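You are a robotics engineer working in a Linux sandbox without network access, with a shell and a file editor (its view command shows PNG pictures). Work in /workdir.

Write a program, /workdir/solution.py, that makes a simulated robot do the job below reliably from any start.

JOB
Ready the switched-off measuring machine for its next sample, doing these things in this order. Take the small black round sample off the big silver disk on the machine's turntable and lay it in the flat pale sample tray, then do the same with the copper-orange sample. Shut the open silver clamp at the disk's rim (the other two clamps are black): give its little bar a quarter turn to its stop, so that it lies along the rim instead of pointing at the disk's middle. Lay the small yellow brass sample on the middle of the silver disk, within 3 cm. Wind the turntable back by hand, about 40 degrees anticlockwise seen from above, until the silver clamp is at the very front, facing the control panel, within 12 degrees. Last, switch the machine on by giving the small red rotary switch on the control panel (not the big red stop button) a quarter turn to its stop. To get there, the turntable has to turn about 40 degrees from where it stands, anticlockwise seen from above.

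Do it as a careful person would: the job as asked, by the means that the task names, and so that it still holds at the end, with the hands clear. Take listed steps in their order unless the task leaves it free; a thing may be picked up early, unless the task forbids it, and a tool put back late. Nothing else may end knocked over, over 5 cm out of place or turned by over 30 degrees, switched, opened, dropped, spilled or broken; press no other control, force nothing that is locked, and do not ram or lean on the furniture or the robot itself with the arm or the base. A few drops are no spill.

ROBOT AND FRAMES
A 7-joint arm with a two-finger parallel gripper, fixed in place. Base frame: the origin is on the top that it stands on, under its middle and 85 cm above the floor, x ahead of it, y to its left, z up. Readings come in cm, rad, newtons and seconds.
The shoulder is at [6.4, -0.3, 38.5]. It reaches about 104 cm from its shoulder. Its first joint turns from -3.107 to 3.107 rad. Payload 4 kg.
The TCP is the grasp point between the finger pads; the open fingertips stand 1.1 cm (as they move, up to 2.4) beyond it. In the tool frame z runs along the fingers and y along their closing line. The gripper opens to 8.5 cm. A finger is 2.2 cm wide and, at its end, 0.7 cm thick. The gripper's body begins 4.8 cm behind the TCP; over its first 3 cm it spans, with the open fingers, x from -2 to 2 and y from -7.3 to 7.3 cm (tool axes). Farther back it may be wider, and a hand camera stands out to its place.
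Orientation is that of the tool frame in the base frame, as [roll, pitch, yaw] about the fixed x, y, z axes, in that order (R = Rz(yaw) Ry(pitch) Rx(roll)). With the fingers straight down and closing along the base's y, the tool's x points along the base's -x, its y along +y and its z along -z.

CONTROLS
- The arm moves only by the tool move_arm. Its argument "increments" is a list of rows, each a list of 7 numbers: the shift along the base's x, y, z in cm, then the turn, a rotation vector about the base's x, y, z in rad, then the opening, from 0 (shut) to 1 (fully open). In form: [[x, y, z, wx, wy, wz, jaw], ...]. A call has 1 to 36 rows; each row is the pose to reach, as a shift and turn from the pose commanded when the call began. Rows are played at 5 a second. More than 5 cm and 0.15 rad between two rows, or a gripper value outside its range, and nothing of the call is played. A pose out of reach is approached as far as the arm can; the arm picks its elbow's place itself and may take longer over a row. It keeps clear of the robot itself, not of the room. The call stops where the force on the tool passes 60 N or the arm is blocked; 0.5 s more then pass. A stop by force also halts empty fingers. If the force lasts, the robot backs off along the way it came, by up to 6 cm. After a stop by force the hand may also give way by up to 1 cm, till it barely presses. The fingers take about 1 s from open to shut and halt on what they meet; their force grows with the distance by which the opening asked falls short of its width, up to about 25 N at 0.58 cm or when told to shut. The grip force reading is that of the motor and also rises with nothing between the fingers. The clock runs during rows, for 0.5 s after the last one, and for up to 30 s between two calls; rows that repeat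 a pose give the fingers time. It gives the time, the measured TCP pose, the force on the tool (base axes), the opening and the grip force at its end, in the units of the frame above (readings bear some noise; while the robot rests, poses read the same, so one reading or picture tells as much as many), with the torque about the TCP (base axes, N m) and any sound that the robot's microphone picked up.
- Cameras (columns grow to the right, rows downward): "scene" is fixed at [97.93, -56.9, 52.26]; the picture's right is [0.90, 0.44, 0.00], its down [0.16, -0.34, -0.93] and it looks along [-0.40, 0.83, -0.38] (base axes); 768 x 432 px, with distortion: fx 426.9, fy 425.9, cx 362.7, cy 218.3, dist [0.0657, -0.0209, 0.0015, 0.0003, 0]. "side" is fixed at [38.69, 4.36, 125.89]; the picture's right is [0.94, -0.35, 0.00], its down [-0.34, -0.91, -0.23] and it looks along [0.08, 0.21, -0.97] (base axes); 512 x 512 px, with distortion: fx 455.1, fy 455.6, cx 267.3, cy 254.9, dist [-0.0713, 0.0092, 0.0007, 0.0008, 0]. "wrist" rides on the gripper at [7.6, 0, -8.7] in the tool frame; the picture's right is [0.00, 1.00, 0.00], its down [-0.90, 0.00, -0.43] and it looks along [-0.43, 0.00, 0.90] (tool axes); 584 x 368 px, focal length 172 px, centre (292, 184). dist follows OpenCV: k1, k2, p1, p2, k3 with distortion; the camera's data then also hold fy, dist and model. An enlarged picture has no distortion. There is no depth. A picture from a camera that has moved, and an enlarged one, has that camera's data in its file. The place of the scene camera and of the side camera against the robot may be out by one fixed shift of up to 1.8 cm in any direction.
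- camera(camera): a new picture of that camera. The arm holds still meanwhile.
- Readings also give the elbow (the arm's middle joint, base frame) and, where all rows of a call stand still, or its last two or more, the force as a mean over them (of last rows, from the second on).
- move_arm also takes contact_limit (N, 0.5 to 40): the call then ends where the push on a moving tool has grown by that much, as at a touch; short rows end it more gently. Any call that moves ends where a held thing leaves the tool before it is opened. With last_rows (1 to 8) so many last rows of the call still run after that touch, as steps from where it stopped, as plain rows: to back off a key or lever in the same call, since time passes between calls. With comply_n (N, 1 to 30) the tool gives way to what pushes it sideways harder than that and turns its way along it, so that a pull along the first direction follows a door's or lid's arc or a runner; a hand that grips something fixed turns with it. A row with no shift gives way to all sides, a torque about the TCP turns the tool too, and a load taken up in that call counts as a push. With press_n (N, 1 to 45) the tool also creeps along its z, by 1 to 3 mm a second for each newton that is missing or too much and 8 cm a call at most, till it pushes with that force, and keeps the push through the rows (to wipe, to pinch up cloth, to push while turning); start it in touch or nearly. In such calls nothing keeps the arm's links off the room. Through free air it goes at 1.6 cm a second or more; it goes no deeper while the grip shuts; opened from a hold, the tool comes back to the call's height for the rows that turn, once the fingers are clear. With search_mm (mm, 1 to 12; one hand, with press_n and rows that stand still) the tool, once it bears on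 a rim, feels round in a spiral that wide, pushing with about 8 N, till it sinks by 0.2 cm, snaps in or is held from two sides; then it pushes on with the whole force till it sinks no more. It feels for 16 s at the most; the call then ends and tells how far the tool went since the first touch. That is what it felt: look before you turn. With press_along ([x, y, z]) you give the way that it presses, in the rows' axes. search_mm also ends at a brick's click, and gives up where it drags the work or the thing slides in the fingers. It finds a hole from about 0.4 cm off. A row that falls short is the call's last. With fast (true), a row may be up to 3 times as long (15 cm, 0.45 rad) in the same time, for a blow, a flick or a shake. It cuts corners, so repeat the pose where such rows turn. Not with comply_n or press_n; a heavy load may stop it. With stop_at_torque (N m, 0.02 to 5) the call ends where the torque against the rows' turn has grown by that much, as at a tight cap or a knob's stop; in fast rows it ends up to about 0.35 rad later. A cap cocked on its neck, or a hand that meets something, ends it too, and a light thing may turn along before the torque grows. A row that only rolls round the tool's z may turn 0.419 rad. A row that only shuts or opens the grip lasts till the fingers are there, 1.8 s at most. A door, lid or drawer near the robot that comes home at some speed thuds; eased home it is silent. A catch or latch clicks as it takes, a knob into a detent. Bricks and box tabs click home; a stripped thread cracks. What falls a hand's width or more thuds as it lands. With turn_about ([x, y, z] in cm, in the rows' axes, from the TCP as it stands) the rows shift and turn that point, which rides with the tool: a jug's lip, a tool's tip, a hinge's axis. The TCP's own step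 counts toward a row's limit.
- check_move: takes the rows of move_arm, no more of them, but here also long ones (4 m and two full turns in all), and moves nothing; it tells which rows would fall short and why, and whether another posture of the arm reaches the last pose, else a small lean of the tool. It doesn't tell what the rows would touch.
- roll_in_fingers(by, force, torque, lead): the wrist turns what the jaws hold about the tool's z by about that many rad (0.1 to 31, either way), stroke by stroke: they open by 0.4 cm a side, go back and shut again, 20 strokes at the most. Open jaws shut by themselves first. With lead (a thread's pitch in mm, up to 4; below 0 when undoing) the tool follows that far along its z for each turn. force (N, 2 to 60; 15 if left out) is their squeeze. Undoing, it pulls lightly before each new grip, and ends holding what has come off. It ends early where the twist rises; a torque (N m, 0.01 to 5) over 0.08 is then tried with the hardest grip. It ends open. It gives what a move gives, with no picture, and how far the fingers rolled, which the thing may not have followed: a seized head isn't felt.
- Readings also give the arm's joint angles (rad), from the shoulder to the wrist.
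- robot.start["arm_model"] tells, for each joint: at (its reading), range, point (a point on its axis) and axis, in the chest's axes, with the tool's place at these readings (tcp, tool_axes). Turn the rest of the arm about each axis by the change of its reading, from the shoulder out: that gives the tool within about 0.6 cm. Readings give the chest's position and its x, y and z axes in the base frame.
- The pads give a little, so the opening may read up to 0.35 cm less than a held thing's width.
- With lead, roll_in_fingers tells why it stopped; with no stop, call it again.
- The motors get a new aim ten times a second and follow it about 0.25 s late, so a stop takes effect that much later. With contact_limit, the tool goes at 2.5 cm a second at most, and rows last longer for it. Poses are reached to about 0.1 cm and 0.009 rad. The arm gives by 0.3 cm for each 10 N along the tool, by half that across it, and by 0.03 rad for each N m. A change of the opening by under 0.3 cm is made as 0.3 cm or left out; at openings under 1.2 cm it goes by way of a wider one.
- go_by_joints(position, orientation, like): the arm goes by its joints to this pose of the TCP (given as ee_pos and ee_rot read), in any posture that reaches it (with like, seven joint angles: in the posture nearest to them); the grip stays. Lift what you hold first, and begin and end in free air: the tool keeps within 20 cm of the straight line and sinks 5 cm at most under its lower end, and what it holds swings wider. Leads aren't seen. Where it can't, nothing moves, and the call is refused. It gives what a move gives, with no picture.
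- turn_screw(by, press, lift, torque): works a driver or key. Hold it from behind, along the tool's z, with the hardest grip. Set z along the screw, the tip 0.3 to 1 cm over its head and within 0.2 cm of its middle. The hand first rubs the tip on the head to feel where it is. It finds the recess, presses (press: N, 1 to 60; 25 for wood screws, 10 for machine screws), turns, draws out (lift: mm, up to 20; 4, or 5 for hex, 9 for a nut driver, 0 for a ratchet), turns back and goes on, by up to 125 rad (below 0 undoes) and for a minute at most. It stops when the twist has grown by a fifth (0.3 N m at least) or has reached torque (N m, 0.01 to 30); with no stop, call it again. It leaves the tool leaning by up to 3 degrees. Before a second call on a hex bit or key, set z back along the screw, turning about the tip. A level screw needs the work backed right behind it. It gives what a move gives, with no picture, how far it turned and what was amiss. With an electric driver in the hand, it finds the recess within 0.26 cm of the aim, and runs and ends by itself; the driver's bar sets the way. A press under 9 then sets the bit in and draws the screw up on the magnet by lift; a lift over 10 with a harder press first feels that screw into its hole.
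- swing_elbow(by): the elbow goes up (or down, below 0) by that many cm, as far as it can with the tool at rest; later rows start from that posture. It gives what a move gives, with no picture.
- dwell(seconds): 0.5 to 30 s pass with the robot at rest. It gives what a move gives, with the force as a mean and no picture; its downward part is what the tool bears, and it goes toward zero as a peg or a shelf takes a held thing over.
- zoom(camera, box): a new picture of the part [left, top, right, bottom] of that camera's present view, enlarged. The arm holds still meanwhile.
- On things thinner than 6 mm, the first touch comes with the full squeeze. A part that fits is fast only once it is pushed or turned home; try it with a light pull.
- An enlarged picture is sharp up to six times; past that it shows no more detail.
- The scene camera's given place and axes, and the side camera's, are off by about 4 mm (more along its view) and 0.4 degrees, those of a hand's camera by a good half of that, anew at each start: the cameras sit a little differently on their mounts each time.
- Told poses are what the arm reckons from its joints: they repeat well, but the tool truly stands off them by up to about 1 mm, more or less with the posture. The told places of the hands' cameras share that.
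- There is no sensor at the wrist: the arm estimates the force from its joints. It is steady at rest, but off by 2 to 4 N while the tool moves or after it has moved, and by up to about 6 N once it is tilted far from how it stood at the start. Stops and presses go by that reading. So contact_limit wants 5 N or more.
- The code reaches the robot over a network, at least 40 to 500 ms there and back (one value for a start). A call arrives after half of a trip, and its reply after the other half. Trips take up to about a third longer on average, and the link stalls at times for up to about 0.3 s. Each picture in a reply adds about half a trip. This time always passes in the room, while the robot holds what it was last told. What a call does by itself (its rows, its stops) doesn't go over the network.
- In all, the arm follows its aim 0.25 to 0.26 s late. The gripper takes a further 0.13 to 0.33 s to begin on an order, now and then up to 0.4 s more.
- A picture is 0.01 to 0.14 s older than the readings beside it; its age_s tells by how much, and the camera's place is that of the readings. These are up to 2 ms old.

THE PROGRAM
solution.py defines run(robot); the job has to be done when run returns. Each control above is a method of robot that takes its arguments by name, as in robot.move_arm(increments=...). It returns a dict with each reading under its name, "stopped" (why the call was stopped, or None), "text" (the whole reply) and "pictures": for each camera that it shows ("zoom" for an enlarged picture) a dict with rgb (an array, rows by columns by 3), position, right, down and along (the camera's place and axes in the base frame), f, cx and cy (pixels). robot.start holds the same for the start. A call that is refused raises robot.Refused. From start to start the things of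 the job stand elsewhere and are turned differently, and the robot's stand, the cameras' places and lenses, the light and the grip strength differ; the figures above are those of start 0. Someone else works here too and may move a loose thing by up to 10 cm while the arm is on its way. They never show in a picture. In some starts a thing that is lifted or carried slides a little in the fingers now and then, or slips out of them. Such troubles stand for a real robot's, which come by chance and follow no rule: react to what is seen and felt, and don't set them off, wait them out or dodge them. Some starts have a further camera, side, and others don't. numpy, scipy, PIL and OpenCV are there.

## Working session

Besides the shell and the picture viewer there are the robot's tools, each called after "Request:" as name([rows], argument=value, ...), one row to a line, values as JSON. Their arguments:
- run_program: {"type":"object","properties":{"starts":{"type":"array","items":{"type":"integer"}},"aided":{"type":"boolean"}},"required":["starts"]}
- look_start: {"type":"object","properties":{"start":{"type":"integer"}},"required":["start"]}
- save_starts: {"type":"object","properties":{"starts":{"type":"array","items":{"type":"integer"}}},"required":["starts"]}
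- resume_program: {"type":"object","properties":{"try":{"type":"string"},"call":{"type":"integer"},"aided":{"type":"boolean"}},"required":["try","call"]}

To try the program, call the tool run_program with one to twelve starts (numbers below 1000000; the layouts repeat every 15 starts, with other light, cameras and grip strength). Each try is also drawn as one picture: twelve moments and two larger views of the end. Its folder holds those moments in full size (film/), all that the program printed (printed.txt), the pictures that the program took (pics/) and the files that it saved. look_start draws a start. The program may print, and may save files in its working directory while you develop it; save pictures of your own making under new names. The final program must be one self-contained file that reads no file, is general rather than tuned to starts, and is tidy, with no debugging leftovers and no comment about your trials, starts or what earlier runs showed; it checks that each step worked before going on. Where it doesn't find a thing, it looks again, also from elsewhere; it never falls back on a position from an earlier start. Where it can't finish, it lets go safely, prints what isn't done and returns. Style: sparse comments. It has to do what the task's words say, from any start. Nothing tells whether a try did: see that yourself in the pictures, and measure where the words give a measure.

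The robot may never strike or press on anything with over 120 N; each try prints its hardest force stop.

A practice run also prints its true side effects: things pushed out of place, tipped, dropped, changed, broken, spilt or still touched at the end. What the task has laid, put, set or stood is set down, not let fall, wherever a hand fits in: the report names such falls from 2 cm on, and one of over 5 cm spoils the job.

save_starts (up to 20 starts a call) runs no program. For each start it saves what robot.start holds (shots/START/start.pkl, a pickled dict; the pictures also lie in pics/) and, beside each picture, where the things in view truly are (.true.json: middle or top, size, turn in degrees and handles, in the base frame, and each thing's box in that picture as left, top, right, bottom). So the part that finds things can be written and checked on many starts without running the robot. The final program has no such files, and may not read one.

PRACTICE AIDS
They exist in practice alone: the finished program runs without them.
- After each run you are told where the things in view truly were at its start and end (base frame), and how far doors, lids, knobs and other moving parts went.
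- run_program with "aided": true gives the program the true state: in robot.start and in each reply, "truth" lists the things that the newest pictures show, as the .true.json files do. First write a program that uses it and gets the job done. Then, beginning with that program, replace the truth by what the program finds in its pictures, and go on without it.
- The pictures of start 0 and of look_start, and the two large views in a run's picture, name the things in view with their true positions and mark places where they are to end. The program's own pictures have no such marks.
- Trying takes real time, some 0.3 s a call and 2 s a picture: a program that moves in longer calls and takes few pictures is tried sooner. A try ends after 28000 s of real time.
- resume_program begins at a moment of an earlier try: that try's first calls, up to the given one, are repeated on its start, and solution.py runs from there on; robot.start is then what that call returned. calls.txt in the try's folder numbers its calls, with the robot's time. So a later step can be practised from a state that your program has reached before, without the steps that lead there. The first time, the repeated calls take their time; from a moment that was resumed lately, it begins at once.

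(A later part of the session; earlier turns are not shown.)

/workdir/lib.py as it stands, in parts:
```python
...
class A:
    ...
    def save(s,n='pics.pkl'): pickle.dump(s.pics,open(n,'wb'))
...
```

```bash
cd /workdir && sed -n 800,1170p solution.py
```

```text
            self.go(goals)
        if hand.loaded == loaded:
            hand.untwist()

    def carry_across(self, places):
        """Carries a sample low and level over the control panel, if that way is free."""
        hand, here = self.hand, self.hand.pose
        routes = [[here, *([*place, heading, tilt] for place in places)]
                  for tilt in (here[4], 42) for heading in range(60, 136, 15)]
        route = hand.choose(routes, self.scene.obstacles(), hand.width, True, 0.15 * np.arange(len(routes)))
        if route is not None:
            hand.move(*route[1:], rest=1)

    def look_from(self, pose, middle=None, half=0.0):
        self.go(pose)
        self.hand.untwist()
        return self.eye.look(middle, half)

    def spot_machine(self):
        """Roughly where the machine stands, from the fixed cameras or by turning the hand's."""
        hand = self.hand
        for view in self.eye.overviews():
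            if frame := match_panel(view):
                return frame
        first = hand.pose
        for turn in (60, -60, 120, -120):
            if not hand.move(first + [0, 0, 0, turn, 0], rest=1, contact_limit=15):
                if frame := match_panel(self.eye.look()):
                    return frame
        raise Failure("the control panel isn't in sight")

    def locate(self):
        hand, eye = self.hand, self.eye
        hand.frame = self.spot_machine()
        self.located = True
        hand.swing_to(PANEL_VIEWS[0][0])
        for shift in ((0, 0, 0, 0, 0), (3, -3, 4, -15, 0), (-3, -2, 6, 10, -5)):
            if rough := match_panel(self.look_from(np.add(PANEL_VIEWS[0][0], shift))):
                hand.frame = hand.frame.then(rough)
                if eye.calibrate([self.look_from(np.add(pose, shift), *aim) for pose, *aim in PANEL_VIEWS]):
                    return
        raise Failure("the control panel can't be measured")

    def survey(self):
        scene = self.scene
        for pose, middle, half in BENCH_VIEWS[:2]:
            view = self.look_from(pose, middle, half)
            scene.note_tray(view, middle, half)
            scene.note_coloured(scene.sightings(view, middle, half + 6))
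        if not scene.tray:
            self.find_tray()
        self.find_clamp()
        self.find_sample("copper", np.array([0, 0, DISK_TOP]))

    def find_tray(self):
        """Looks for the tray from where the hand is, then from above it, then all over the bench."""
        scene, loaded = self.scene, self.hand.loaded
        for side in (None, 0, 35) if scene.tray else ():
            if side is not None:
                self.go_and_face(scene.tray.origin, 32, side)
            middle = scene.tray.origin
            if self.hand.loaded != loaded or scene.note_tray(self.eye.look(middle, 20), middle, 13):
                return
        for pose, middle, half in BENCH_VIEWS:
            if scene.note_tray(self.look_from(pose, middle, half), middle, half) or self.hand.loaded != loaded:
                return
        raise Failure("the tray isn't in sight")

    def tray_has_moved(self):
        tray = self.scene.tray
        view, middle = self.eye.look(tray.origin, 18), [*tray.origin[:2], TRAY_RIM]
        _, staying = search(view, TRAY_OUTLINE, middle, 0.5, [tray.place[2]], 4, crisp=True)
        _, best = search(view, TRAY_OUTLINE, middle, 12, tray.place[2] + np.arange(-30, 31, 3), 4, crisp=True)
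        return best > max(0.25, 1.5 * staying)

    def lookouts(self, near):
        """Views that between them cover every place a sample may be, the likeliest first."""
        on_machine = near[1] > -30
        for side in () if on_machine else (0, 35):
            with contextlib.suppress(Failure):
                self.go_and_face(near, 26, side)
            yield self.eye.look(near, 15), near, 20
        machine = STAGE_VIEWS + DISK_VIEWS if near[1] < -DISK_RADIUS else DISK_VIEWS + STAGE_VIEWS
        for pose, middle, half in machine + BENCH_VIEWS if on_machine else BENCH_VIEWS + machine:
            yield self.look_from(pose, middle, half), middle, half + 4

    def find_sample(self, kind, near):
        """Looks till the sample is seen clearly once, or less clearly in the same place from several sides."""
        scene, sightings, best = self.scene, [], 0
        self.hand.grip(GRASP_OPENING)
        scene.samples.pop(kind, None)
        for view, middle, half in self.lookouts(near):
            latest = scene.sightings(view, middle, half)
            scene.note_coloured(latest)
            latest = [(weight, spot) for weight, seen, spot in latest if seen == kind]
            sightings += latest
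            for _, spot in latest:
                support = sum(weight for weight, other in sightings if np.linalg.norm((other - spot)[:2]) < 0.8)
                if support > best:
                    best, likeliest = support, spot
            if best > 1:
                break
        if best < 0.45:
            raise Failure(f"the {kind} sample isn't in sight")
        scene.samples[kind] = likeliest
        return likeliest

    def plan_pinch(self, spots, tilts, obstacles, width, loaded=True, spacing=10, bias=None):
        """A route (here, hover, just above, there) that brings the fingertips to one of the spots."""
        here, routes, costs = self.hand.pose, [], []
        exits = EXITS if len(spots) == 1 else EXITS[:1]
        for spot, spot_cost in zip(spots, np.zeros(len(spots)) if bias is None else bias):
            outward = self.hand.outward(spot)
            for turn, tilt in itertools.product(range(-80, 101, spacing), tilts):
                pose = pinch_pose(spot[:2], spot[2] + 0.15, outward + turn, tilt, 2 * SAMPLE_RADIUS)
                for rank, (lift, back, up) in enumerate(exits):
                    routes.append([here, shifted(pose, back, up), shifted(pose, 0, lift), pose])
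                    costs.append(spot_cost + 0.3 * (turn / 90) ** 2 + 0.03 * abs(tilt - tilts[0]) + 0.1 * rank)
        return self.hand.choose(routes, obstacles, width, loaded, np.array(costs)) if routes else None

    def plan_taking(self, kind, tilts):
        """A route to the sample, if there is one, and the opening to go with."""
        spot, obstacles = self.scene.samples[kind], self.scene.obstacles(kind)
        if (route := self.plan_pinch([spot], tilts, obstacles, GRASP_OPENING)) is not None:
            return route, GRASP_OPENING
        for rise, loaded in itertools.product((0, 0.7), (True, False)):  # it may be leaning on something
            route = self.plan_pinch([spot + [0, 0, rise]], ANY_TILT, obstacles, NARROW_OPENING, loaded, spacing=3)
            if route is not None:
                break
        return route, NARROW_OPENING

    def pick(self, kind, tilts):
        """Takes the sample from where it was seen, looking again on the way; tells whether it is in the hand."""
        hand, scene = self.hand, self.scene
        spot = scene.samples[kind]
        route, opening = self.plan_taking(kind, tilts)
        if route is None:
            hand.untwist(slack=0.1)
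            return False
        if opening != hand.opening:
            hand.grip(opening)

        def aim(waypoint):
            return route[waypoint] + [*(scene.samples[kind] - spot), 0, 0]

        def still_there():
            seen, score = match_round(self.eye.look(spot, 6), spot, THICKNESS[kind])
            if score > ROUND:
                scene.samples[kind] = seen
            return score > ROUND

        if hand.move(aim(1), rest=1) or not still_there():
            return False
        if not hand.move(aim(2), step=1.0, rest=1, contact_limit=12) and still_there():
            hand.move(aim(2), aim(3), step=0.3, rest=1, contact_limit=8)
            if hand.pose[2] < aim(3)[2] + 0.5 and abs(hand.grip(0) - 2 * SAMPLE_RADIUS) > 0.5:
                hand.grip(opening)
        hand.move(aim(2), aim(1), step=1.2)
        return hand.loaded

    def set_down(self, kind, route, floor, disturbed=None):
        """Follows the route, lowers the held sample till it rests, and lets go."""
        hand = self.hand
        hover, above, there = route[1:]
        if hand.move(hover, rest=1):
            return
        if not (hand.move(above, step=1.5, rest=1, contact_limit=12) or disturbed and disturbed()) and hand.loaded:
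            hand.move(shifted(there, 0, -0.5), step=0.15, contact_limit=6)
            if hand.loaded:
                self.scene.samples[kind] = self.under_fingers(floor)
            hand.grip(NARROW_OPENING)
        hand.move(above, hover, step=1.2)

    def under_fingers(self, floor):
        pose = self.hand.pose
        return np.array([*(pose[:3] + tool_axes(pose) @ [-1.1, 0, fingertip(2 * SAMPLE_RADIUS)])[:2], floor])

    def plan_laying(self, kind, spots, middle, tilt):
        """A route to a free one of the spots. The sample lies level at the tilt it was taken with."""
        spots, obstacles = self.scene.free_spots(spots, kind), self.scene.obstacles(kind)
        bias = 0.04 * np.linalg.norm(spots - middle, axis=1)
        for changes in ((0, 10), (-10, 20), (-20, 30)):
            route = self.plan_pinch(spots, np.add(tilt, changes).clip(0, 62), obstacles, NARROW_OPENING, bias=bias)
            if route is not None:
                return route
        raise Failure(f"there is no room for the {kind} sample")

    def lay_in_tray(self, kind):
        hand, scene = self.hand, self.scene
        tilt = hand.pose[4]
        grid = np.array(list(itertools.product(np.arange(-7, 7.1), np.arange(-4, 4.1), [TRAY_FLOOR])))
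        if hand.pose[1] > CROSSING[1, 1]:
            self.carry_across(CROSSING)
        for attempt in range(4):
            if hand.loaded:
                self.go_and_face(scene.tray.origin, 29)
            if hand.loaded:
                self.find_tray()
            if hand.loaded:
                route = self.plan_laying(kind, scene.tray.to_base(grid), scene.tray.origin, tilt)
                self.set_down(kind, route, TRAY_FLOOR, self.tray_has_moved if attempt < 2 else None)
            if not hand.loaded:
                return
        raise Failure(f"the {kind} sample can't be laid in the tray")

    def lay_on_disk(self, kind):
        hand, middle = self.hand, np.array([0, 0, DISK_TOP])
        tilt = hand.pose[4]
        if hand.pose[1] < CROSSING[2, 1]:
            self.carry_across(CROSSING[:0:-1])
        for _ in range(3):
            if hand.loaded:
                self.go(GATE)
            if hand.loaded:
                hand.untwist()
            if hand.loaded:
                self.set_down(kind, self.plan_laying(kind, middle[None], middle, tilt), DISK_TOP)
            if not hand.loaded:
                return
        raise Failure(f"the {kind} sample can't be laid on the disk")

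    def lies_in_tray(self, kind):
        scene = self.scene
        if scene.samples[kind][2] > PANEL_TOP - 1:
            return False
        self.find_tray()
        spot = scene.samples[kind]
        return scene.in_tray(spot, SAMPLE_RADIUS) and scene.floor_at(spot[:2], kind) < TRAY_RIM

    def lies_on_disk(self, kind):
        return np.linalg.norm(self.scene.samples[kind] - [0, 0, DISK_TOP]) < 2

    def transfer(self, kind, usual_place, tilts, lay, arrived):
        """Moves a sample until it is seen lying where it belongs. One that has fallen there is laid anew."""
        samples, laid = self.scene.samples, False
        near = samples.get(kind, np.array(usual_place, float))
        for left in range(8, -1, -1):
            near = self.find_sample(kind, near)
            if (laid or not left) and arrived(kind):
                return
            if left and self.pick(kind, tilts):
                del samples[kind]
                lay(kind)
                laid, near = kind in samples, samples.get(kind, self.under_fingers(0))
        raise Failure(f"the {kind} sample isn't in its place")

    def twist(self, xy, tip_height, headings, tilts, opening):
        """Pinches a bar from above and turns it clockwise to its stop."""
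        hand = self.hand

        def pose(heading, tilt):
            tip = tool_axes([0, 0, 0, heading, tilt])[:, 2] * fingertip(1.0)
            return np.array([*([*xy, tip_height] - tip), heading, tilt])

        first = pose(headings[0], tilts[0])
        hand.grip(opening)
        self.go(shifted(first, 0, 3))
        if not hand.move(first, step=0.3, rest=1, contact_limit=8) and 0.5 < hand.grip(0) < 1.6:
            arc = [pose(*angles) for angles in np.linspace((headings[0], tilts[0]), (headings[1] - 4, tilts[1]), 30)]
            hand.move(*arc, rest=1, stop_at_torque=0.9)
        hand.grip(opening)
        hand.move(shifted(hand.pose, 0, 4), step=1.0)

    def find_clamp(self):
        """The silver clamp's pivot, and how far its bar is from lying along the rim."""
        for offset, tilt in ((0, 20), (0, 32), (22, 20), (-22, 20), (44, 20), (66, 20)):
            angle = self.scene.clamp + offset
            pose = [*(21 * unit(angle)), 22, angle + 180, tilt]
            if found := match_clamp(self.look_from(pose, [*(CLAMP_RADIUS * unit(angle)), BAR_TOP], 7), angle):
                self.scene.clamp = bearing(found[0])
                return found
        raise Failure("the silver clamp isn't in sight")

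    def shut_clamp(self):
        for attempt in range(4):
            pivot, bar = self.find_clamp()
            if bar < 6:
                return
            if attempt < 3:
                shut = self.scene.clamp + 90
                self.twist(pivot, BAR_TOP - 0.45, (shut + bar, shut), (7 * bar / 90, 0), 2.6)
        raise Failure("the clamp's bar doesn't turn")

    def push_turntable(self, tilt):
        """Pushes the silver clamp's lug round to the front with one finger of the open hand."""
        hand, first = self.hand, self.scene.clamp

        def pose(angle, lead):
            xy = RING_RADIUS * unit(angle) + (lead + (FULL_OPEN - LUG_WIDTH) / 2) * unit(angle + 90)
            return pinch_pose(xy, RING_TOP + 0.3, angle + 180, tilt, FULL_OPEN)

        hand.grip(FULL_OPEN)
        aim, reached = pose(first, -1.2), first
        self.go(shifted(aim, 0, 4))
        stopped = hand.move(aim, step=0.4, rest=1, contact_limit=8)
        for _ in range(30):
            reached = max(first, bearing(hand.pose) - bearing(pose(0, 0)))
            if stopped or reached > FRONT - 2:
                break
            lead = (aim - pose(reached, 0))[:2] @ unit(reached + 90)
            moving = reached > first + 1.5
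            goal = pose(min(reached + (4 if moving or lead < 1.5 else 2), FRONT), lead)
            stopped, aim = hand.move(goal, step=0.3, aim=aim), goal
        hand.move(pose(reached, -1.2), step=1.0, aim=None if stopped else aim)
        hand.move(shifted(hand.pose, 0, 4), step=1.0)
        self.scene.clamp = reached

    def wind_turntable(self):
        for tilt in (20, 26, 14, 20, None):
            self.find_clamp()
            short = FRONT - self.scene.clamp
            if abs(short) < (7 if tilt and short > 0 else 11):
                return
            if tilt is None or short < 0:
                raise Failure("the silver clamp isn't at the front")
            self.push_turntable(tilt)

    def find_switch(self):
        """The red switch's pivot, and how far it has yet to turn."""
        self.hand.grip(5)
        for z, heading in ((12, 100), (14, 70), (16, 120)):
            if found := match_switch(self.look_from([*SWITCH, z, heading, -6], [*SWITCH, BLADE_TOP], 4)):
                return found
        raise Failure("the red switch isn't in sight")

    def switch_on(self):
        for attempt in range(4):
            pivot, blade = self.find_switch()
            if blade < 6:
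                return
            if attempt < 3:
                self.twist(pivot, BLADE_TOP - 1.2, (SWITCH_ON + blade, SWITCH_ON), (-6, -6), 2.8)
        raise Failure("the red switch doesn't turn")

    def withdraw(self):
        """Sets down whatever is still held, and takes the hand clear."""
        hand = self.hand
        if not self.located:
            return
        if hand.loaded:
            middle, tilt = np.array([25.0, -58, 0]), max(hand.pose[4], 45)
            spots = middle + np.array(list(itertools.product(range(-16, 17, 4), range(-8, 9, 4), [0])))
            self.go_and_face(middle, 29)
            self.set_down("held", self.plan_laying("held", spots, middle, tilt), 0)
        self.go(PANEL_VIEWS[0][0])


def run(robot):
    job = Job(robot)
    steps = [
        ("find the machine", job.locate),
        ("find the tray and the clamp", job.survey),
        *((f"lay the {kind} sample in the tray",
           lambda kind=kind: job.transfer(kind, (0, 0, DISK_TOP), TILTS_FOR_TRAY, job.lay_in_tray, job.lies_in_tray))
          for kind in ("black", "copper")),
        ("shut the silver clamp", job.shut_clamp),
        ("lay the brass sample on the disk",
         lambda: job.transfer("brass", (30, -58, 0), TILTS_FOR_DISK, job.lay_on_disk, job.lies_on_disk)),
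        ("wind the turntable back", job.wind_turntable),
        ("switch the machine on", job.switch_on),
    ]
    try:
        while steps:
            steps[0][1]()
            steps.pop(0)
    except (Failure, robot.Refused) as trouble:
        print(f"Stopped: {trouble}. Not done: {'; '.join(name for name, _ in steps)}.")
    try:
        job.withdraw()
    except (Failure, robot.Refused) as trouble:
        print(f"The hand couldn't withdraw: {trouble}.")
```

Request:
run_program(starts=[208,209,210,211,212,213,214])

```text
start 208: the program ran to its end; ended at 307 s after 143 calls; force stops 0; side effects: none; picture: runs/027_start208/film.png
truly, at the start (base frame, cm): graphite sample middle [60.0, -36.8, 15.5], turned -90.0 degrees; sample tray middle [8.5, -88.9, 0.5], turned 119.0 degrees; copper sample middle [68.0, -34.9, 15.3], turned -65.0 degrees; front disk clamp middle [48.1, -25.9, 15.2], turned to 90.0 degrees (shut 0.0, open 90.0); brass sample middle [3.0, -44.2, 0.6], turned -139.0 degrees; middle of the circular disk top [60.0, -36.8, 14.8], turned -130.0 degrees; turntable middle [60.0, -36.8, 11.2], turned to -40.0 degrees (shut 0.0, open 360.0); mains switch middle [25.7, -14.5, 4.0], turned to 0.0 degrees (shut 0.0, open 90.0); arm head middle [65.3, -17.0, 44.2], slid to 0.0 (shut 0.0, open 7.2); black trigger lead middle [63.0, -20.5, 59.9]; black sensor lead middle [58.0, -45.0, 38.5]; black filter lead middle [59.2, -45.6, 39.1]; grey probe lead middle [64.1, -19.9, 63.9]; grey shutter lead middle [65.3, -19.8, 63.2]; sensor drum middle [59.7, -51.1, 29.1], turned to 0.0 degrees (shut 0.0, open 10.0); second belt pulley middle [49.8, -14.4, 11.3], turned to 358.1 degrees (shut 0.0, open 360.0)
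truly, at the end (base frame, cm): graphite sample middle [6.9, -86.4, 1.0], turned -176.0 degrees; sample tray middle [8.5, -88.9, 0.5], turned 119.0 degrees; copper sample middle [3.2, -84.1, 0.8], turned -147.0 degrees; front disk clamp middle [43.8, -36.5, 15.2], turned to 0.0 degrees (shut 0.0, open 90.0); brass sample middle [60.0, -37.3, 15.4], turned -59.0 degrees; middle of the circular disk top [60.0, -36.9, 14.8], turned -89.0 degrees; turntable middle [60.0, -36.9, 11.2], turned to 1.0 degrees (shut 0.0, open 360.0); mains switch middle [25.7, -14.5, 4.0], turned to 90.0 degrees (shut 0.0, open 90.0); jog right key middle [17.2, -37.2, 3.5], slid to -0.0 (shut 0.0, open 0.2); jog down key middle [15.4, -33.6, 3.5], slid to -0.0 (shut 0.0, open 0.2); jog up key middle [19.3, -33.6, 3.5], slid to -0.0 (shut 0.0, open 0.2); home key middle [16.8, -43.5, 3.5], slid to -0.0 (shut 0.0, open 0.2); jog left key middle [17.2, -30.0, 3.5], slid to -0.0 (shut 0.0, open 0.2); zero key middle [16.8, -48.5, 3.5], slid to -0.0 (shut 0.0, open 0.2); speed dial middle [18.7, -23.8, 4.0], turned to 60.0 degrees (shut 0.0, open 120.0); measure key middle [16.8, -53.5, 3.5], slid to -0.0 (shut 0.0, open 0.2)
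truly, parts that move: front disk clamp turns from 0 (shut) to 90 (open) degrees: 90 at the start, -0 to 90 on the way, 0 at the end; turntable turns from 0 (shut) to 360 (open) degrees: -40 at the start, -40 to 1 on the way, 1 at the end; mains switch turns from 0 (shut) to 90 (open) degrees: 0 at the start, 0 to 90 on the way, 90 at the end; arm head slides from 0 (shut) to 72 (open) mm: 0 at the start, 0 to 0 on the way, 0 at the end; sensor drum turns from 0 (shut) to 10 (open) degrees: 0 at the start, 0 to 0 on the way, 0 at the end; second belt pulley turns from 0 (shut) to 360 (open) degrees: 358.1 at the start, -8.9 to 358.1 on the way, -8.9 at the end; jog right key slides from 0 (shut) to 2 (open) mm: -0 at the start, -0 to -0 on the way, -0 at the end; jog down key slides from 0 (shut) to 2 (open) mm: -0 at the start, -0 to -0 on the way, -0 at the end

start 209: the program ran to its end; ended at 305 s after 148 calls; force stops 0; side effects: none; picture: runs/027_start209/film.png
truly, at the start (base frame, cm): graphite sample middle [72.0, 12.9, 15.5], turned -45.0 degrees; sample tray middle [72.7, -43.2, 0.5], turned -45.0 degrees; copper sample middle [65.6, 19.4, 15.3], turned -157.0 degrees; front disk clamp middle [55.8, 12.2, 15.2], turned to 90.0 degrees (shut 0.0, open 90.0); brass sample middle [55.0, -64.5, 0.6], turned 178.0 degrees; middle of the circular disk top [72.0, 12.9, 14.8], turned -85.0 degrees; turntable middle [72.0, 12.9, 11.2], turned to -40.0 degrees (shut 0.0, open 360.0); mains switch middle [32.0, 4.4, 4.0], turned to 0.0 degrees (shut 0.0, open 90.0); black sensor lead middle [76.3, 5.7, 38.5]; black filter lead middle [77.7, 6.1, 39.1]; arm head middle [61.7, 30.6, 44.2], slid to 0.0 (shut 0.0, open 7.2); black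 trigger lead middle [62.5, 26.5, 59.9]; grey probe lead middle [62.9, 27.7, 63.9]; sensor drum middle [81.8, 2.6, 29.1], turned to 0.0 degrees (shut 0.0, open 10.0); grey shutter lead middle [63.7, 28.7, 63.2]; second belt pulley middle [48.9, 21.6, 11.3], turned to 358.1 degrees (shut 0.0, open 360.0)
truly, at the end (base frame, cm): graphite sample middle [75.2, -45.5, 1.0], turned -109.0 degrees; sample tray middle [72.7, -43.2, 0.5], turned -45.0 degrees; copper sample middle [79.6, -46.1, 0.8], turned 103.0 degrees; front disk clamp middle [60.2, 1.8, 15.2], turned to 0.0 degrees (shut 0.0, open 90.0); brass sample middle [72.1, 12.5, 15.4], turned -50.0 degrees; middle of the circular disk top [72.1, 12.8, 14.8], turned -45.0 degrees; turntable middle [72.1, 12.8, 11.2], turned to 0.5 degrees (shut 0.0, open 360.0); mains switch middle [32.0, 4.4, 4.0], turned to 90.0 degrees (shut 0.0, open 90.0); jog right key middle [42.0, -17.7, 3.5], slid to -0.0 (shut 0.0, open 0.2); jog down key middle [38.2, -16.4, 3.5], slid to -0.0 (shut 0.0, open 0.2); jog up key middle [40.9, -13.6, 3.5], slid to -0.0 (shut 0.0, open 0.2); home key middle [46.2, -22.4, 3.5], slid to -0.0 (shut 0.0, open 0.2); jog left key middle [36.9, -12.6, 3.5], slid to -0.0 (shut 0.0, open 0.2); zero key middle [49.7, -25.9, 3.5], slid to -0.0 (shut 0.0, open 0.2); speed dial middle [33.6, -7.1, 4.0], turned to 60.0 degrees (shut 0.0, open 120.0); measure key middle [53.3, -29.5, 3.5], slid to -0.0 (shut 0.0, open 0.2)
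truly, parts that move: front disk clamp turns from 0 (shut) to 90 (open) degrees: 90 at the start, -0 to 90 on the way, 0 at the end; turntable turns from 0 (shut) to 360 (open) degrees: -40 at the start, -40 to 0.5 on the way, 0.5 at the end; mains switch turns from 0 (shut) to 90 (open) degrees: 0 at the start, 0 to 90 on the way, 90 at the end; arm head slides from 0 (shut) to 72 (open) mm: 0 at the start, 0 to 0 on the way, 0 at the end; sensor drum turns from 0 (shut) to 10 (open) degrees: 0 at the start, 0 to 0 on the way, 0 at the end; second belt pulley turns from 0 (shut) to 360 (open) degrees: 358.1 at the start, -4.1 to 358.4 on the way, -4.1 at the end; jog right key slides from 0 (shut) to 2 (open) mm: -0 at the start, -0 to -0 on the way, -0 at the end; jog down key slides from 0 (shut) to 2 (open) mm: -0 at the start, -0 to -0 on the way, -0 at the end

start 210: the program ran to its end; ended at 392 s after 168 calls; force stops 0; side effects: none; picture: runs/027_start210/film.png
truly, at the start (base frame, cm): graphite sample middle [41.8, 60.0, 15.5], turned 0.0 degrees; sample tray middle [77.8, 8.1, 0.5], turned 94.0 degrees; copper sample middle [37.3, 48.7, 15.3], turned 80.0 degrees; front disk clamp middle [30.9, 48.1, 15.2], turned to 90.0 degrees (shut 0.0, open 90.0); brass sample middle [93.5, 0.8, 0.6], turned -24.0 degrees; middle of the circular disk top [41.8, 60.0, 14.8], turned -40.0 degrees; turntable middle [41.8, 60.0, 11.2], turned to -40.0 degrees (shut 0.0, open 360.0); mains switch middle [19.5, 25.7, 4.0], turned to 0.0 degrees (shut 0.0, open 90.0); black sensor lead middle [50.0, 58.0, 38.5]; black trigger lead middle [25.5, 63.0, 59.9]; black filter lead middle [50.6, 59.2, 39.1]; grey probe lead middle [24.9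, 64.1, 63.9]; arm head middle [22.0, 65.3, 44.2], slid to 0.0 (shut 0.0, open 7.2); grey shutter lead middle [24.8, 65.4, 63.2]
truly, at the end (base frame, cm): graphite sample middle [77.5, 12.1, 1.0], turned -69.0 degrees; sample tray middle [77.8, 8.1, 0.5], turned 94.0 degrees; copper sample middle [74.9, 7.9, 0.8], turned -11.0 degrees; front disk clamp middle [41.9, 43.8, 15.2], turned to 0.0 degrees (shut 0.0, open 90.0); brass sample middle [42.0, 60.1, 15.4], turned 105.0 degrees; middle of the circular disk top [41.9, 60.0, 14.8], turned 2.0 degrees; turntable middle [41.9, 60.0, 11.2], turned to 2.4 degrees (shut 0.0, open 360.0); mains switch middle [19.5, 25.7, 4.0], turned to 90.0 degrees (shut 0.0, open 90.0); jog right key middle [42.2, 17.2, 3.5], slid to -0.0 (shut 0.0, open 0.2); jog down key middle [38.6, 15.4, 3.5], slid to -0.0 (shut 0.0, open 0.2); jog up key middle [38.6, 19.3, 3.5], slid to -0.0 (shut 0.0, open 0.2); home key middle [48.5, 16.8, 3.5], slid to -0.0 (shut 0.0, open 0.2); jog left key middle [35.0, 17.2, 3.5], slid to -0.0 (shut 0.0, open 0.2); zero key middle [53.5, 16.8, 3.5], slid to -0.0 (shut 0.0, open 0.2); speed dial middle [28.8, 18.7, 4.0], turned to 60.0 degrees (shut 0.0, open 120.0); measure key middle [58.5, 16.8, 3.5], slid to -0.0 (shut 0.0, open 0.2)
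truly, parts that move: front disk clamp turns from 0 (shut) to 90 (open) degrees: 90 at the start, -0.1 to 90 on the way, 0 at the end; turntable turns from 0 (shut) to 360 (open) degrees: -40 at the start, -40 to 2.4 on the way, 2.4 at the end; mains switch turns from 0 (shut) to 90 (open) degrees: 0 at the start, 0 to 90.1 on the way, 90 at the end; arm head slides from 0 (shut) to 72 (open) mm: 0 at the start, 0 to 0 on the way, 0 at the end; jog right key slides from 0 (shut) to 2 (open) mm: -0 at the start, -0 to -0 on the way, -0 at the end; jog down key slides from 0 (shut) to 2 (open) mm: -0 at the start, -0 to -0 on the way, -0 at the end; jog up key slides from 0 (shut) to 2 (open) mm: -0 at the start, -0 to -0 on the way, -0 at the end; home key slides from 0 (shut) to 2 (open) mm: -0 at the start, -0 to -0 on the way, -0 at the end

start 211: the program ran to its end; ended at 360 s after 155 calls; force stops 0; side effects: none; picture: runs/027_start211/film.png
truly, at the start (base frame, cm): graphite sample middle [41.8, 60.0, 15.5], turned 0.0 degrees; sample tray middle [86.1, 5.8, 0.5], turned -117.0 degrees; copper sample middle [32.7, 65.1, 15.3], turned -95.0 degrees; front disk clamp middle [30.9, 48.1, 15.2], turned to 90.0 degrees (shut 0.0, open 90.0); brass sample middle [65.5, -10.1, 0.6], turned 30.0 degrees; middle of the circular disk top [41.8, 60.0, 14.8], turned -40.0 degrees; turntable middle [41.8, 60.0, 11.2], turned to -40.0 degrees (shut 0.0, open 360.0); mains switch middle [19.5, 25.7, 4.0], turned to 0.0 degrees (shut 0.0, open 90.0); black sensor lead middle [50.0, 58.0, 38.5]; black filter lead middle [50.6, 59.2, 39.1]; jog up key middle [38.6, 19.3, 3.5], slid to -0.0 (shut 0.0, open 0.2); jog right key middle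 [42.2, 17.2, 3.5], slid to -0.0 (shut 0.0, open 0.2); jog left key middle [35.0, 17.2, 3.5], slid to -0.0 (shut 0.0, open 0.2); jog down key middle [38.6, 15.4, 3.5], slid to -0.0 (shut 0.0, open 0.2); speed dial middle [28.8, 18.7, 4.0], turned to 60.0 degrees (shut 0.0, open 120.0); home key middle [48.5, 16.8, 3.5], slid to -0.0 (shut 0.0, open 0.2)
truly, at the end (base frame, cm): graphite sample middle [86.8, 2.3, 1.0], turned -88.0 degrees; sample tray middle [86.1, 5.8, 0.5], turned -117.0 degrees; copper sample middle [82.1, 2.3, 0.8], turned 157.0 degrees; front disk clamp middle [41.7, 43.8, 15.2], turned to 0.0 degrees (shut 0.0, open 90.0); brass sample middle [42.8, 58.8, 15.4], turned 149.0 degrees; middle of the circular disk top [41.9, 60.0, 14.8], turned 2.0 degrees; turntable middle [41.9, 60.0, 11.2], turned to 1.8 degrees (shut 0.0, open 360.0); mains switch middle [19.5, 25.7, 4.0], turned to 90.0 degrees (shut 0.0, open 90.0); jog right key middle [42.2, 17.2, 3.5], slid to -0.0 (shut 0.0, open 0.2); jog down key middle [38.6, 15.4, 3.5], slid to -0.0 (shut 0.0, open 0.2); jog up key middle [38.6, 19.3, 3.5], slid to -0.0 (shut 0.0, open 0.2); jog left key middle [35.0, 17.2, 3.5], slid to -0.0 (shut 0.0, open 0.2); home key middle [48.5, 16.8, 3.5], slid to -0.0 (shut 0.0, open 0.2); zero key middle [53.5, 16.8, 3.5], slid to -0.0 (shut 0.0, open 0.2); speed dial middle [28.8, 18.7, 4.0], turned to 60.0 degrees (shut 0.0, open 120.0); measure key middle [58.5, 16.8, 3.5], slid to -0.0 (shut 0.0, open 0.2)
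truly, parts that move: front disk clamp turns from 0 (shut) to 90 (open) degrees: 90 at the start, -0.1 to 90 on the way, 0 at the end; turntable turns from 0 (shut) to 360 (open) degrees: -40 at the start, -40 to 1.8 on the way, 1.8 at the end; mains switch turns from 0 (shut) to 90 (open) degrees: 0 at the start, 0 to 90 on the way, 90 at the end; jog up key slides from 0 (shut) to 2 (open) mm: -0 at the start, -0 to -0 on the way, -0 at the end; jog right key slides from 0 (shut) to 2 (open) mm: -0 at the start, -0 to -0 on the way, -0 at the end; jog left key slides from 0 (shut) to 2 (open) mm: -0 at the start, -0 to -0 on the way, -0 at the end; jog down key slides from 0 (shut) to 2 (open) mm: -0 at the start, -0 to -0 on the way, -0 at the end; speed dial turns from 0 (shut) to 120 (open) degrees: 60 at the start, 60 to 60 on the way, 60 at the end

start 212: the program ran to its end; ended at 342 s after 152 calls; force stops 0; side effects: none; picture: runs/027_start212/film.png
truly, at the start (base frame, cm): graphite sample middle [41.8, 60.0, 15.5], turned 0.0 degrees; sample tray middle [81.7, 10.0, 0.5], turned -102.0 degrees; copper sample middle [40.6, 71.3, 15.3], turned 52.0 degrees; front disk clamp middle [30.9, 48.1, 15.2], turned to 90.0 degrees (shut 0.0, open 90.0); brass sample middle [52.3, -3.8, 0.6], turned 98.0 degrees; middle of the circular disk top [41.8, 60.0, 14.8], turned -40.0 degrees; turntable middle [41.8, 60.0, 11.2], turned to -40.0 degrees (shut 0.0, open 360.0); mains switch middle [19.5, 25.7, 4.0], turned to 0.0 degrees (shut 0.0, open 90.0); arm head middle [22.0, 65.3, 44.2], slid to 0.0 (shut 0.0, open 7.2); blue air hose middle [-1.4, 49.7, 19.7]; second belt pulley middle [19.4, 49.8, 11.3], turned to 358.1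 degrees (shut 0.0, open 360.0); black trigger lead middle [25.5, 63.0, 59.9]; red air hose middle [-2.3, 51.9, 20.0]; grey probe lead middle [24.9, 64.1, 63.9]; grey shutter lead middle [24.8, 65.4, 63.2]; black sensor lead middle [50.0, 58.0, 38.5]
truly, at the end (base frame, cm): graphite sample middle [82.1, 6.8, 1.0], turned -41.0 degrees; sample tray middle [81.7, 10.0, 0.5], turned -102.0 degrees; copper sample middle [77.8, 5.7, 0.8], turned -27.0 degrees; front disk clamp middle [41.8, 43.8, 15.2], turned to 0.0 degrees (shut 0.0, open 90.0); brass sample middle [42.0, 60.1, 15.4], turned -176.0 degrees; middle of the circular disk top [41.9, 60.0, 14.8], turned 2.0 degrees; turntable middle [41.9, 60.0, 11.2], turned to 1.9 degrees (shut 0.0, open 360.0); mains switch middle [19.5, 25.7, 4.0], turned to 90.0 degrees (shut 0.0, open 90.0); jog right key middle [42.2, 17.2, 3.5], slid to -0.0 (shut 0.0, open 0.2); jog down key middle [38.6, 15.4, 3.5], slid to -0.0 (shut 0.0, open 0.2); jog up key middle [38.6, 19.3, 3.5], slid to -0.0 (shut 0.0, open 0.2); home key middle [48.5, 16.8, 3.5], slid to -0.0 (shut 0.0, open 0.2); jog left key middle [35.0, 17.2, 3.5], slid to -0.0 (shut 0.0, open 0.2); zero key middle [53.5, 16.8, 3.5], slid to -0.0 (shut 0.0, open 0.2); speed dial middle [28.8, 18.7, 4.0], turned to 60.0 degrees (shut 0.0, open 120.0); measure key middle [58.5, 16.8, 3.5], slid to -0.0 (shut 0.0, open 0.2)
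truly, parts that move: front disk clamp turns from 0 (shut) to 90 (open) degrees: 90 at the start, -0.1 to 90 on the way, 0 at the end; turntable turns from 0 (shut) to 360 (open) degrees: -40 at the start, -40 to 1.9 on the way, 1.9 at the end; mains switch turns from 0 (shut) to 90 (open) degrees: 0 at the start, 0 to 90 on the way, 90 at the end; arm head slides from 0 (shut) to 72 (open) mm: 0 at the start, 0 to 0 on the way, 0 at the end; second belt pulley turns from 0 (shut) to 360 (open) degrees: 358.1 at the start, -17.2 to 358.1 on the way, -17.2 at the end; jog right key slides from 0 (shut) to 2 (open) mm: -0 at the start, -0 to -0 on the way, -0 at the end; jog down key slides from 0 (shut) to 2 (open) mm: -0 at the start, -0 to -0 on the way, -0 at the end; jog up key slides from 0 (shut) to 2 (open) mm: -0 at the start, -0 to -0 on the way, -0 at the end

start 213: the program ran to its end; ended at 326 s after 148 calls; force stops 0; side effects: none; picture: runs/027_start213/film.png
truly, at the start (base frame, cm): graphite sample middle [41.8, 60.0, 15.5], turned 0.0 degrees; sample tray middle [80.4, 20.3, 0.5], turned -113.0 degrees; copper sample middle [36.6, 68.2, 15.3], turned 100.0 degrees; front disk clamp middle [30.9, 48.1, 15.2], turned to 90.0 degrees (shut 0.0, open 90.0); brass sample middle [67.3, -4.0, 0.6], turned 161.0 degrees; middle of the circular disk top [41.8, 60.0, 14.8], turned -40.0 degrees; turntable middle [41.8, 60.0, 11.2], turned to -40.0 degrees (shut 0.0, open 360.0); mains switch middle [19.5, 25.7, 4.0], turned to 0.0 degrees (shut 0.0, open 90.0); home key middle [48.5, 16.8, 3.5], slid to -0.0 (shut 0.0, open 0.2); jog down key middle [38.6, 15.4, 3.5], slid to -0.0 (shut 0.0, open 0.2); jog right key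 middle [42.2, 17.2, 3.5], slid to -0.0 (shut 0.0, open 0.2); zero key middle [53.5, 16.8, 3.5], slid to -0.0 (shut 0.0, open 0.2); jog up key middle [38.6, 19.3, 3.5], slid to -0.0 (shut 0.0, open 0.2); jog left key middle [35.0, 17.2, 3.5], slid to -0.0 (shut 0.0, open 0.2); measure key middle [58.5, 16.8, 3.5], slid to -0.0 (shut 0.0, open 0.2); speed dial middle [28.8, 18.7, 4.0], turned to 60.0 degrees (shut 0.0, open 120.0)
truly, at the end (base frame, cm): graphite sample middle [80.0, 17.3, 1.0], turned -56.0 degrees; sample tray middle [80.4, 20.3, 0.5], turned -113.0 degrees; copper sample middle [75.7, 14.5, 0.8], turned 67.0 degrees; front disk clamp middle [41.8, 43.8, 15.2], turned to 0.0 degrees (shut 0.0, open 90.0); brass sample middle [41.8, 60.1, 15.4], turned -73.0 degrees; middle of the circular disk top [41.9, 60.0, 14.8], turned 2.0 degrees; turntable middle [41.9, 60.0, 11.2], turned to 2.1 degrees (shut 0.0, open 360.0); mains switch middle [19.5, 25.7, 4.0], turned to 90.0 degrees (shut 0.0, open 90.0); jog right key middle [42.2, 17.2, 3.5], slid to -0.0 (shut 0.0, open 0.2); jog down key middle [38.6, 15.4, 3.5], slid to -0.0 (shut 0.0, open 0.2); jog up key middle [38.6, 19.3, 3.5], slid to -0.0 (shut 0.0, open 0.2); home key middle [48.5, 16.8, 3.5], slid to -0.0 (shut 0.0, open 0.2); jog left key middle [35.0, 17.2, 3.5], slid to -0.0 (shut 0.0, open 0.2); zero key middle [53.5, 16.8, 3.5], slid to -0.0 (shut 0.0, open 0.2); speed dial middle [28.8, 18.7, 4.0], turned to 60.0 degrees (shut 0.0, open 120.0); measure key middle [58.5, 16.8, 3.5], slid to -0.0 (shut 0.0, open 0.2)
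truly, parts that move: front disk clamp turns from 0 (shut) to 90 (open) degrees: 90 at the start, -0 to 90 on the way, 0 at the end; turntable turns from 0 (shut) to 360 (open) degrees: -40 at the start, -40 to 2.1 on the way, 2.1 at the end; mains switch turns from 0 (shut) to 90 (open) degrees: 0 at the start, 0 to 90 on the way, 90 at the end; home key slides from 0 (shut) to 2 (open) mm: -0 at the start, -0 to -0 on the way, -0 at the end; jog down key slides from 0 (shut) to 2 (open) mm: -0 at the start, -0 to -0 on the way, -0 at the end; jog right key slides from 0 (shut) to 2 (open) mm: -0 at the start, -0 to -0 on the way, -0 at the end; zero key slides from 0 (shut) to 2 (open) mm: -0 at the start, -0 to -0 on the way, -0 at the end; jog up key slides from 0 (shut) to 2 (open) mm: -0 at the start, -0 to -0 on the way, -0 at the end

start 214: the program ran to its end; ended at 318 s after 145 calls; force stops 0; side effects: none; picture: runs/027_start214/film.png
truly, at the start (base frame, cm): graphite sample middle [41.8, 60.0, 15.5], turned 0.0 degrees; sample tray middle [91.4, 8.1, 0.5], turned -145.0 degrees; copper sample middle [53.4, 56.1, 15.3], turned 171.0 degrees; front disk clamp middle [30.9, 48.1, 15.2], turned to 90.0 degrees (shut 0.0, open 90.0); brass sample middle [62.2, 1.6, 0.6], turned 136.0 degrees; middle of the circular disk top [41.8, 60.0, 14.8], turned -40.0 degrees; turntable middle [41.8, 60.0, 11.2], turned to -40.0 degrees (shut 0.0, open 360.0); mains switch middle [19.5, 25.7, 4.0], turned to 0.0 degrees (shut 0.0, open 90.0); black sensor lead middle [50.0, 58.0, 38.5]; black filter lead middle [50.6, 59.2, 39.1]; emergency stop middle [62.8, 24.7, 5.5], slid to -0.0 (shut 0.0, open 0.6); home key middle [48.5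, 16.8, 3.5], slid to -0.0 (shut 0.0, open 0.2); zero key middle [53.5, 16.8, 3.5], slid to -0.0 (shut 0.0, open 0.2); jog right key middle [42.2, 17.2, 3.5], slid to -0.0 (shut 0.0, open 0.2); measure key middle [58.5, 16.8, 3.5], slid to -0.0 (shut 0.0, open 0.2); sensor drum middle [56.0, 59.7, 29.1], turned to 0.0 degrees (shut 0.0, open 10.0)
truly, at the end (base frame, cm): graphite sample middle [90.2, 5.7, 1.0], turned -86.0 degrees; sample tray middle [91.4, 8.1, 0.5], turned -145.0 degrees; copper sample middle [85.1, 4.9, 0.8], turned 124.0 degrees; front disk clamp middle [41.8, 43.8, 15.2], turned to 0.0 degrees (shut 0.0, open 90.0); brass sample middle [42.1, 59.8, 15.4], turned -129.0 degrees; middle of the circular disk top [41.9, 60.0, 14.8], turned 2.0 degrees; turntable middle [41.9, 60.0, 11.2], turned to 2.1 degrees (shut 0.0, open 360.0); mains switch middle [19.5, 25.7, 4.0], turned to 90.0 degrees (shut 0.0, open 90.0); jog right key middle [42.2, 17.2, 3.5], slid to -0.0 (shut 0.0, open 0.2); jog down key middle [38.6, 15.4, 3.5], slid to -0.0 (shut 0.0, open 0.2); jog up key middle [38.6, 19.3, 3.5], slid to -0.0 (shut 0.0, open 0.2); home key middle [48.5, 16.8, 3.5], slid to -0.0 (shut 0.0, open 0.2); jog left key middle [35.0, 17.2, 3.5], slid to -0.0 (shut 0.0, open 0.2); zero key middle [53.5, 16.8, 3.5], slid to -0.0 (shut 0.0, open 0.2); speed dial middle [28.8, 18.7, 4.0], turned to 60.0 degrees (shut 0.0, open 120.0); measure key middle [58.5, 16.8, 3.5], slid to -0.0 (shut 0.0, open 0.2)
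truly, parts that move: front disk clamp turns from 0 (shut) to 90 (open) degrees: 90 at the start, -0 to 90 on the way, 0 at the end; turntable turns from 0 (shut) to 360 (open) degrees: -40 at the start, -40 to 2.1 on the way, 2.1 at the end; mains switch turns from 0 (shut) to 90 (open) degrees: 0 at the start, 0 to 90 on the way, 90 at the end; emergency stop slides from 0 (shut) to 6 (open) mm: -0 at the start, -0 to -0 on the way, -0 at the end; home key slides from 0 (shut) to 2 (open) mm: -0 at the start, -0 to -0 on the way, -0 at the end; zero key slides from 0 (shut) to 2 (open) mm: -0 at the start, -0 to -0 on the way, -0 at the end; jog right key slides from 0 (shut) to 2 (open) mm: -0 at the start, -0 to -0 on the way, -0 at the end; measure key slides from 0 (shut) to 2 (open) mm: -0 at the start, -0 to -0 on the way, -0 at the end
```

```bash
cd /workdir && ls runs/026_start201 && head -30 runs/026_start201/calls.txt | cut -c1-220 && for d in runs/026_start* runs/027_start*; do echo "$d: printed=$(wc -c < $d/printed.txt) calls=$(wc -l < $d/calls.txt) pics=$(ls $d/pics/*.png | wc -l) stopped=$(grep -ci 'stop' $d/calls.txt) left=$(grep -ciE 'left|slip|leaves|thud' $d/calls.txt)"; done
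```

```text
calls.txt
film
film.png
pics
printed.txt
solution.py
1 4.0 s go_by_joints
2 5.7 s move_arm
3 6.3 s zoom
4 8.2 s move_arm
5 8.7 s zoom
6 11.5 s move_arm
7 12.0 s zoom
8 17.0 s move_arm
9 24.7 s go_by_joints
10 25.4 s zoom
11 27.9 s move_arm
12 28.4 s zoom
13 30.9 s move_arm
14 31.4 s zoom
15 35.7 s move_arm
16 36.2 s zoom
17 42.3 s move_arm
18 42.8 s zoom
19 45.4 s move_arm
20 48.4 s move_arm
21 53.4 s go_by_joints
22 53.9 s zoom
23 56.1 s move_arm
24 57.8 s move_arm
25 58.3 s zoom
26 60.9 s move_arm
27 61.4 s zoom
28 65.7 s move_arm
29 66.2 s zoom
30 69.8 s move_arm
runs/026_start200: printed=0 calls=155 pics=39 stopped=0 left=0
runs/026_start201: printed=0 calls=169 pics=42 stopped=0 left=0
runs/026_start202: printed=0 calls=149 pics=37 stopped=0 left=0
runs/026_start203: printed=0 calls=147 pics=37 stopped=0 left=0
runs/026_start204: printed=0 calls=156 pics=39 stopped=0 left=0
runs/026_start205: printed=0 calls=156 pics=39 stopped=0 left=0
runs/026_start206: printed=0 calls=147 pics=36 stopped=0 left=0
runs/026_start207: printed=0 calls=146 pics=36 stopped=0 left=0
runs/027_start208: printed=0 calls=143 pics=36 stopped=0 left=0
runs/027_start209: printed=0 calls=146 pics=36 stopped=0 left=0
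runs/027_start210: printed=0 calls=168 pics=42 stopped=0 left=0
runs/027_start211: printed=0 calls=154 pics=39 stopped=0 left=0
runs/027_start212: printed=0 calls=151 pics=39 stopped=0 left=0
runs/027_start213: printed=0 calls=146 pics=36 stopped=0 left=0
runs/027_start214: printed=0 calls=145 pics=36 stopped=0 left=0
```

View /workdir/runs/026_start201/film.png

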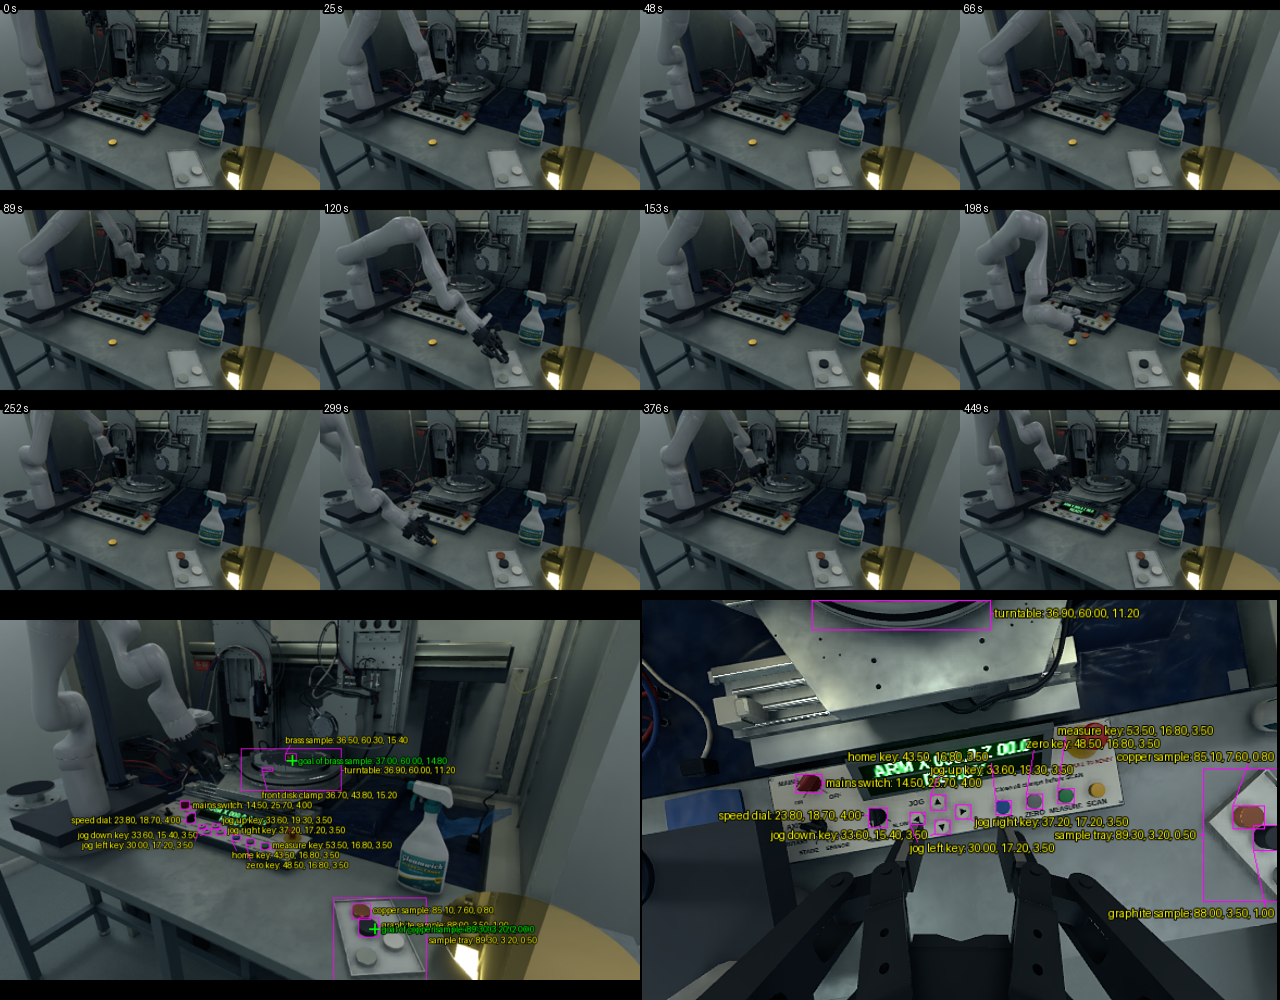

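```bash
cd /workdir && cat > sheet2.py <<'EOF'
import sys,glob,os
from PIL import Image, ImageDraw
for d in sys.argv[1:]:
    fs=sorted(glob.glob(f'runs/{d}/pics/*.png'))
    fs=[f for f in fs if 'zoom' in f][7:-6]
    W,H=250,180
    cols=6; rows=-(-len(fs)//cols)
    S=Image.new('RGB',(W*cols,H*rows))
    for i,f in enumerate(fs):
        im=Image.open(f).convert('RGB'); im.thumbnail((W-2,H-2))
        S.paste(im,(i%cols*W,i//cols*H))
        ImageDraw.Draw(S).text((i%cols*W+3,i//cols*H+3),os.path.basename(f)[:3],fill=(255,255,0))
    S.save(f'/tmp/sheet_{d}.png')
EOF
python sheet2.py 026_start200 026_start201 026_start204 026_start205 027_start210 027_start211 027_start212 026_start202 026_start203; ls runs/027_start210/pics | head -8
```

```text
000_scene.json
000_scene.png
000_side.json
000_side.png
000_wrist.json
000_wrist.png
004_zoom.json
004_zoom.png
```

View /tmp/sheet_027_start210.png

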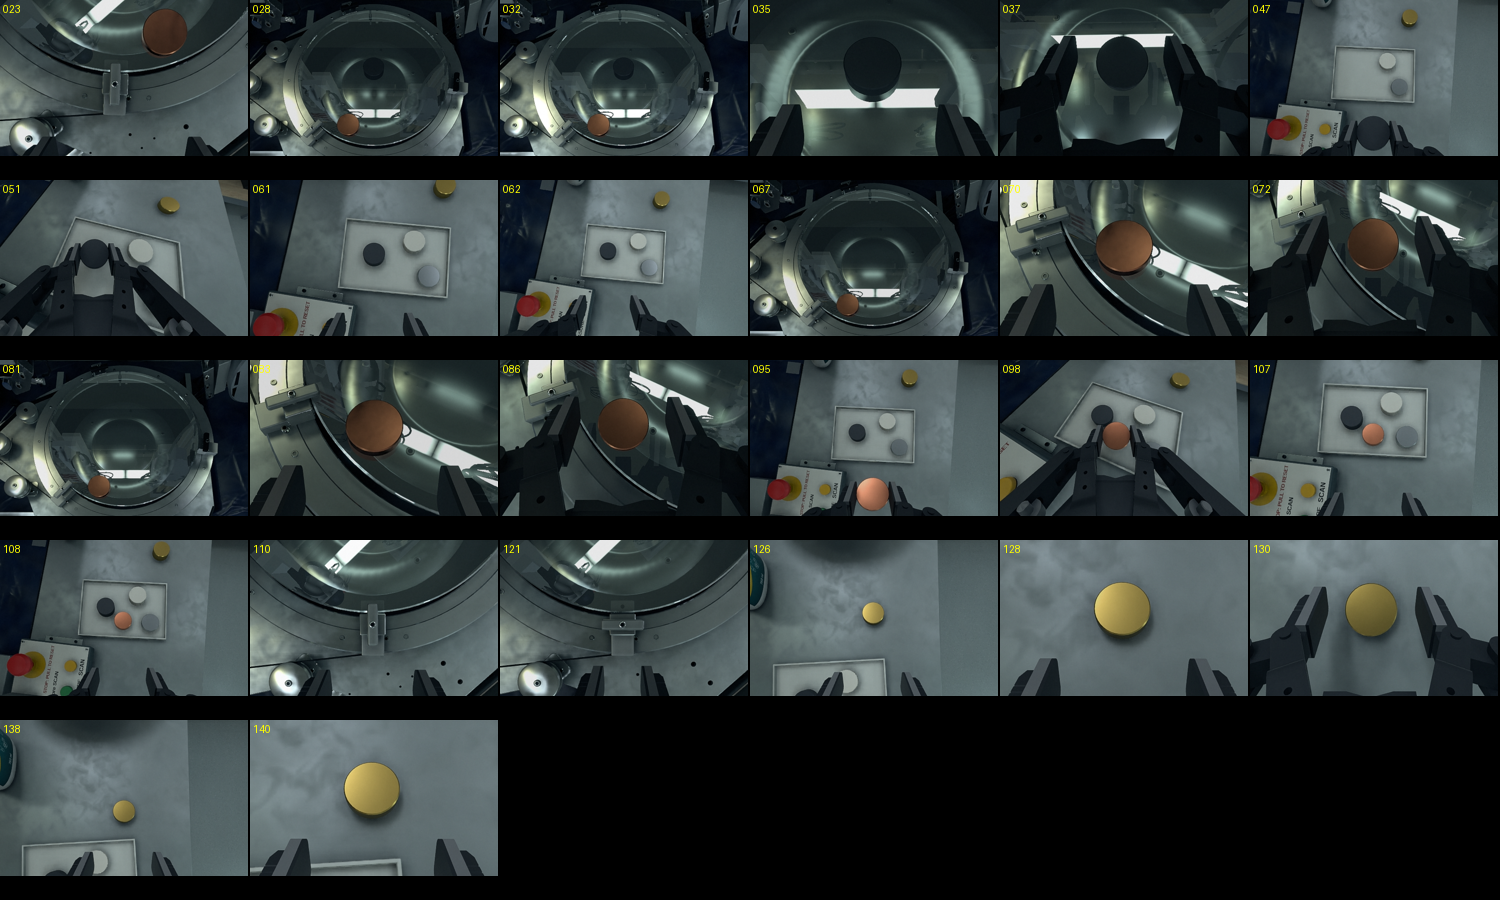

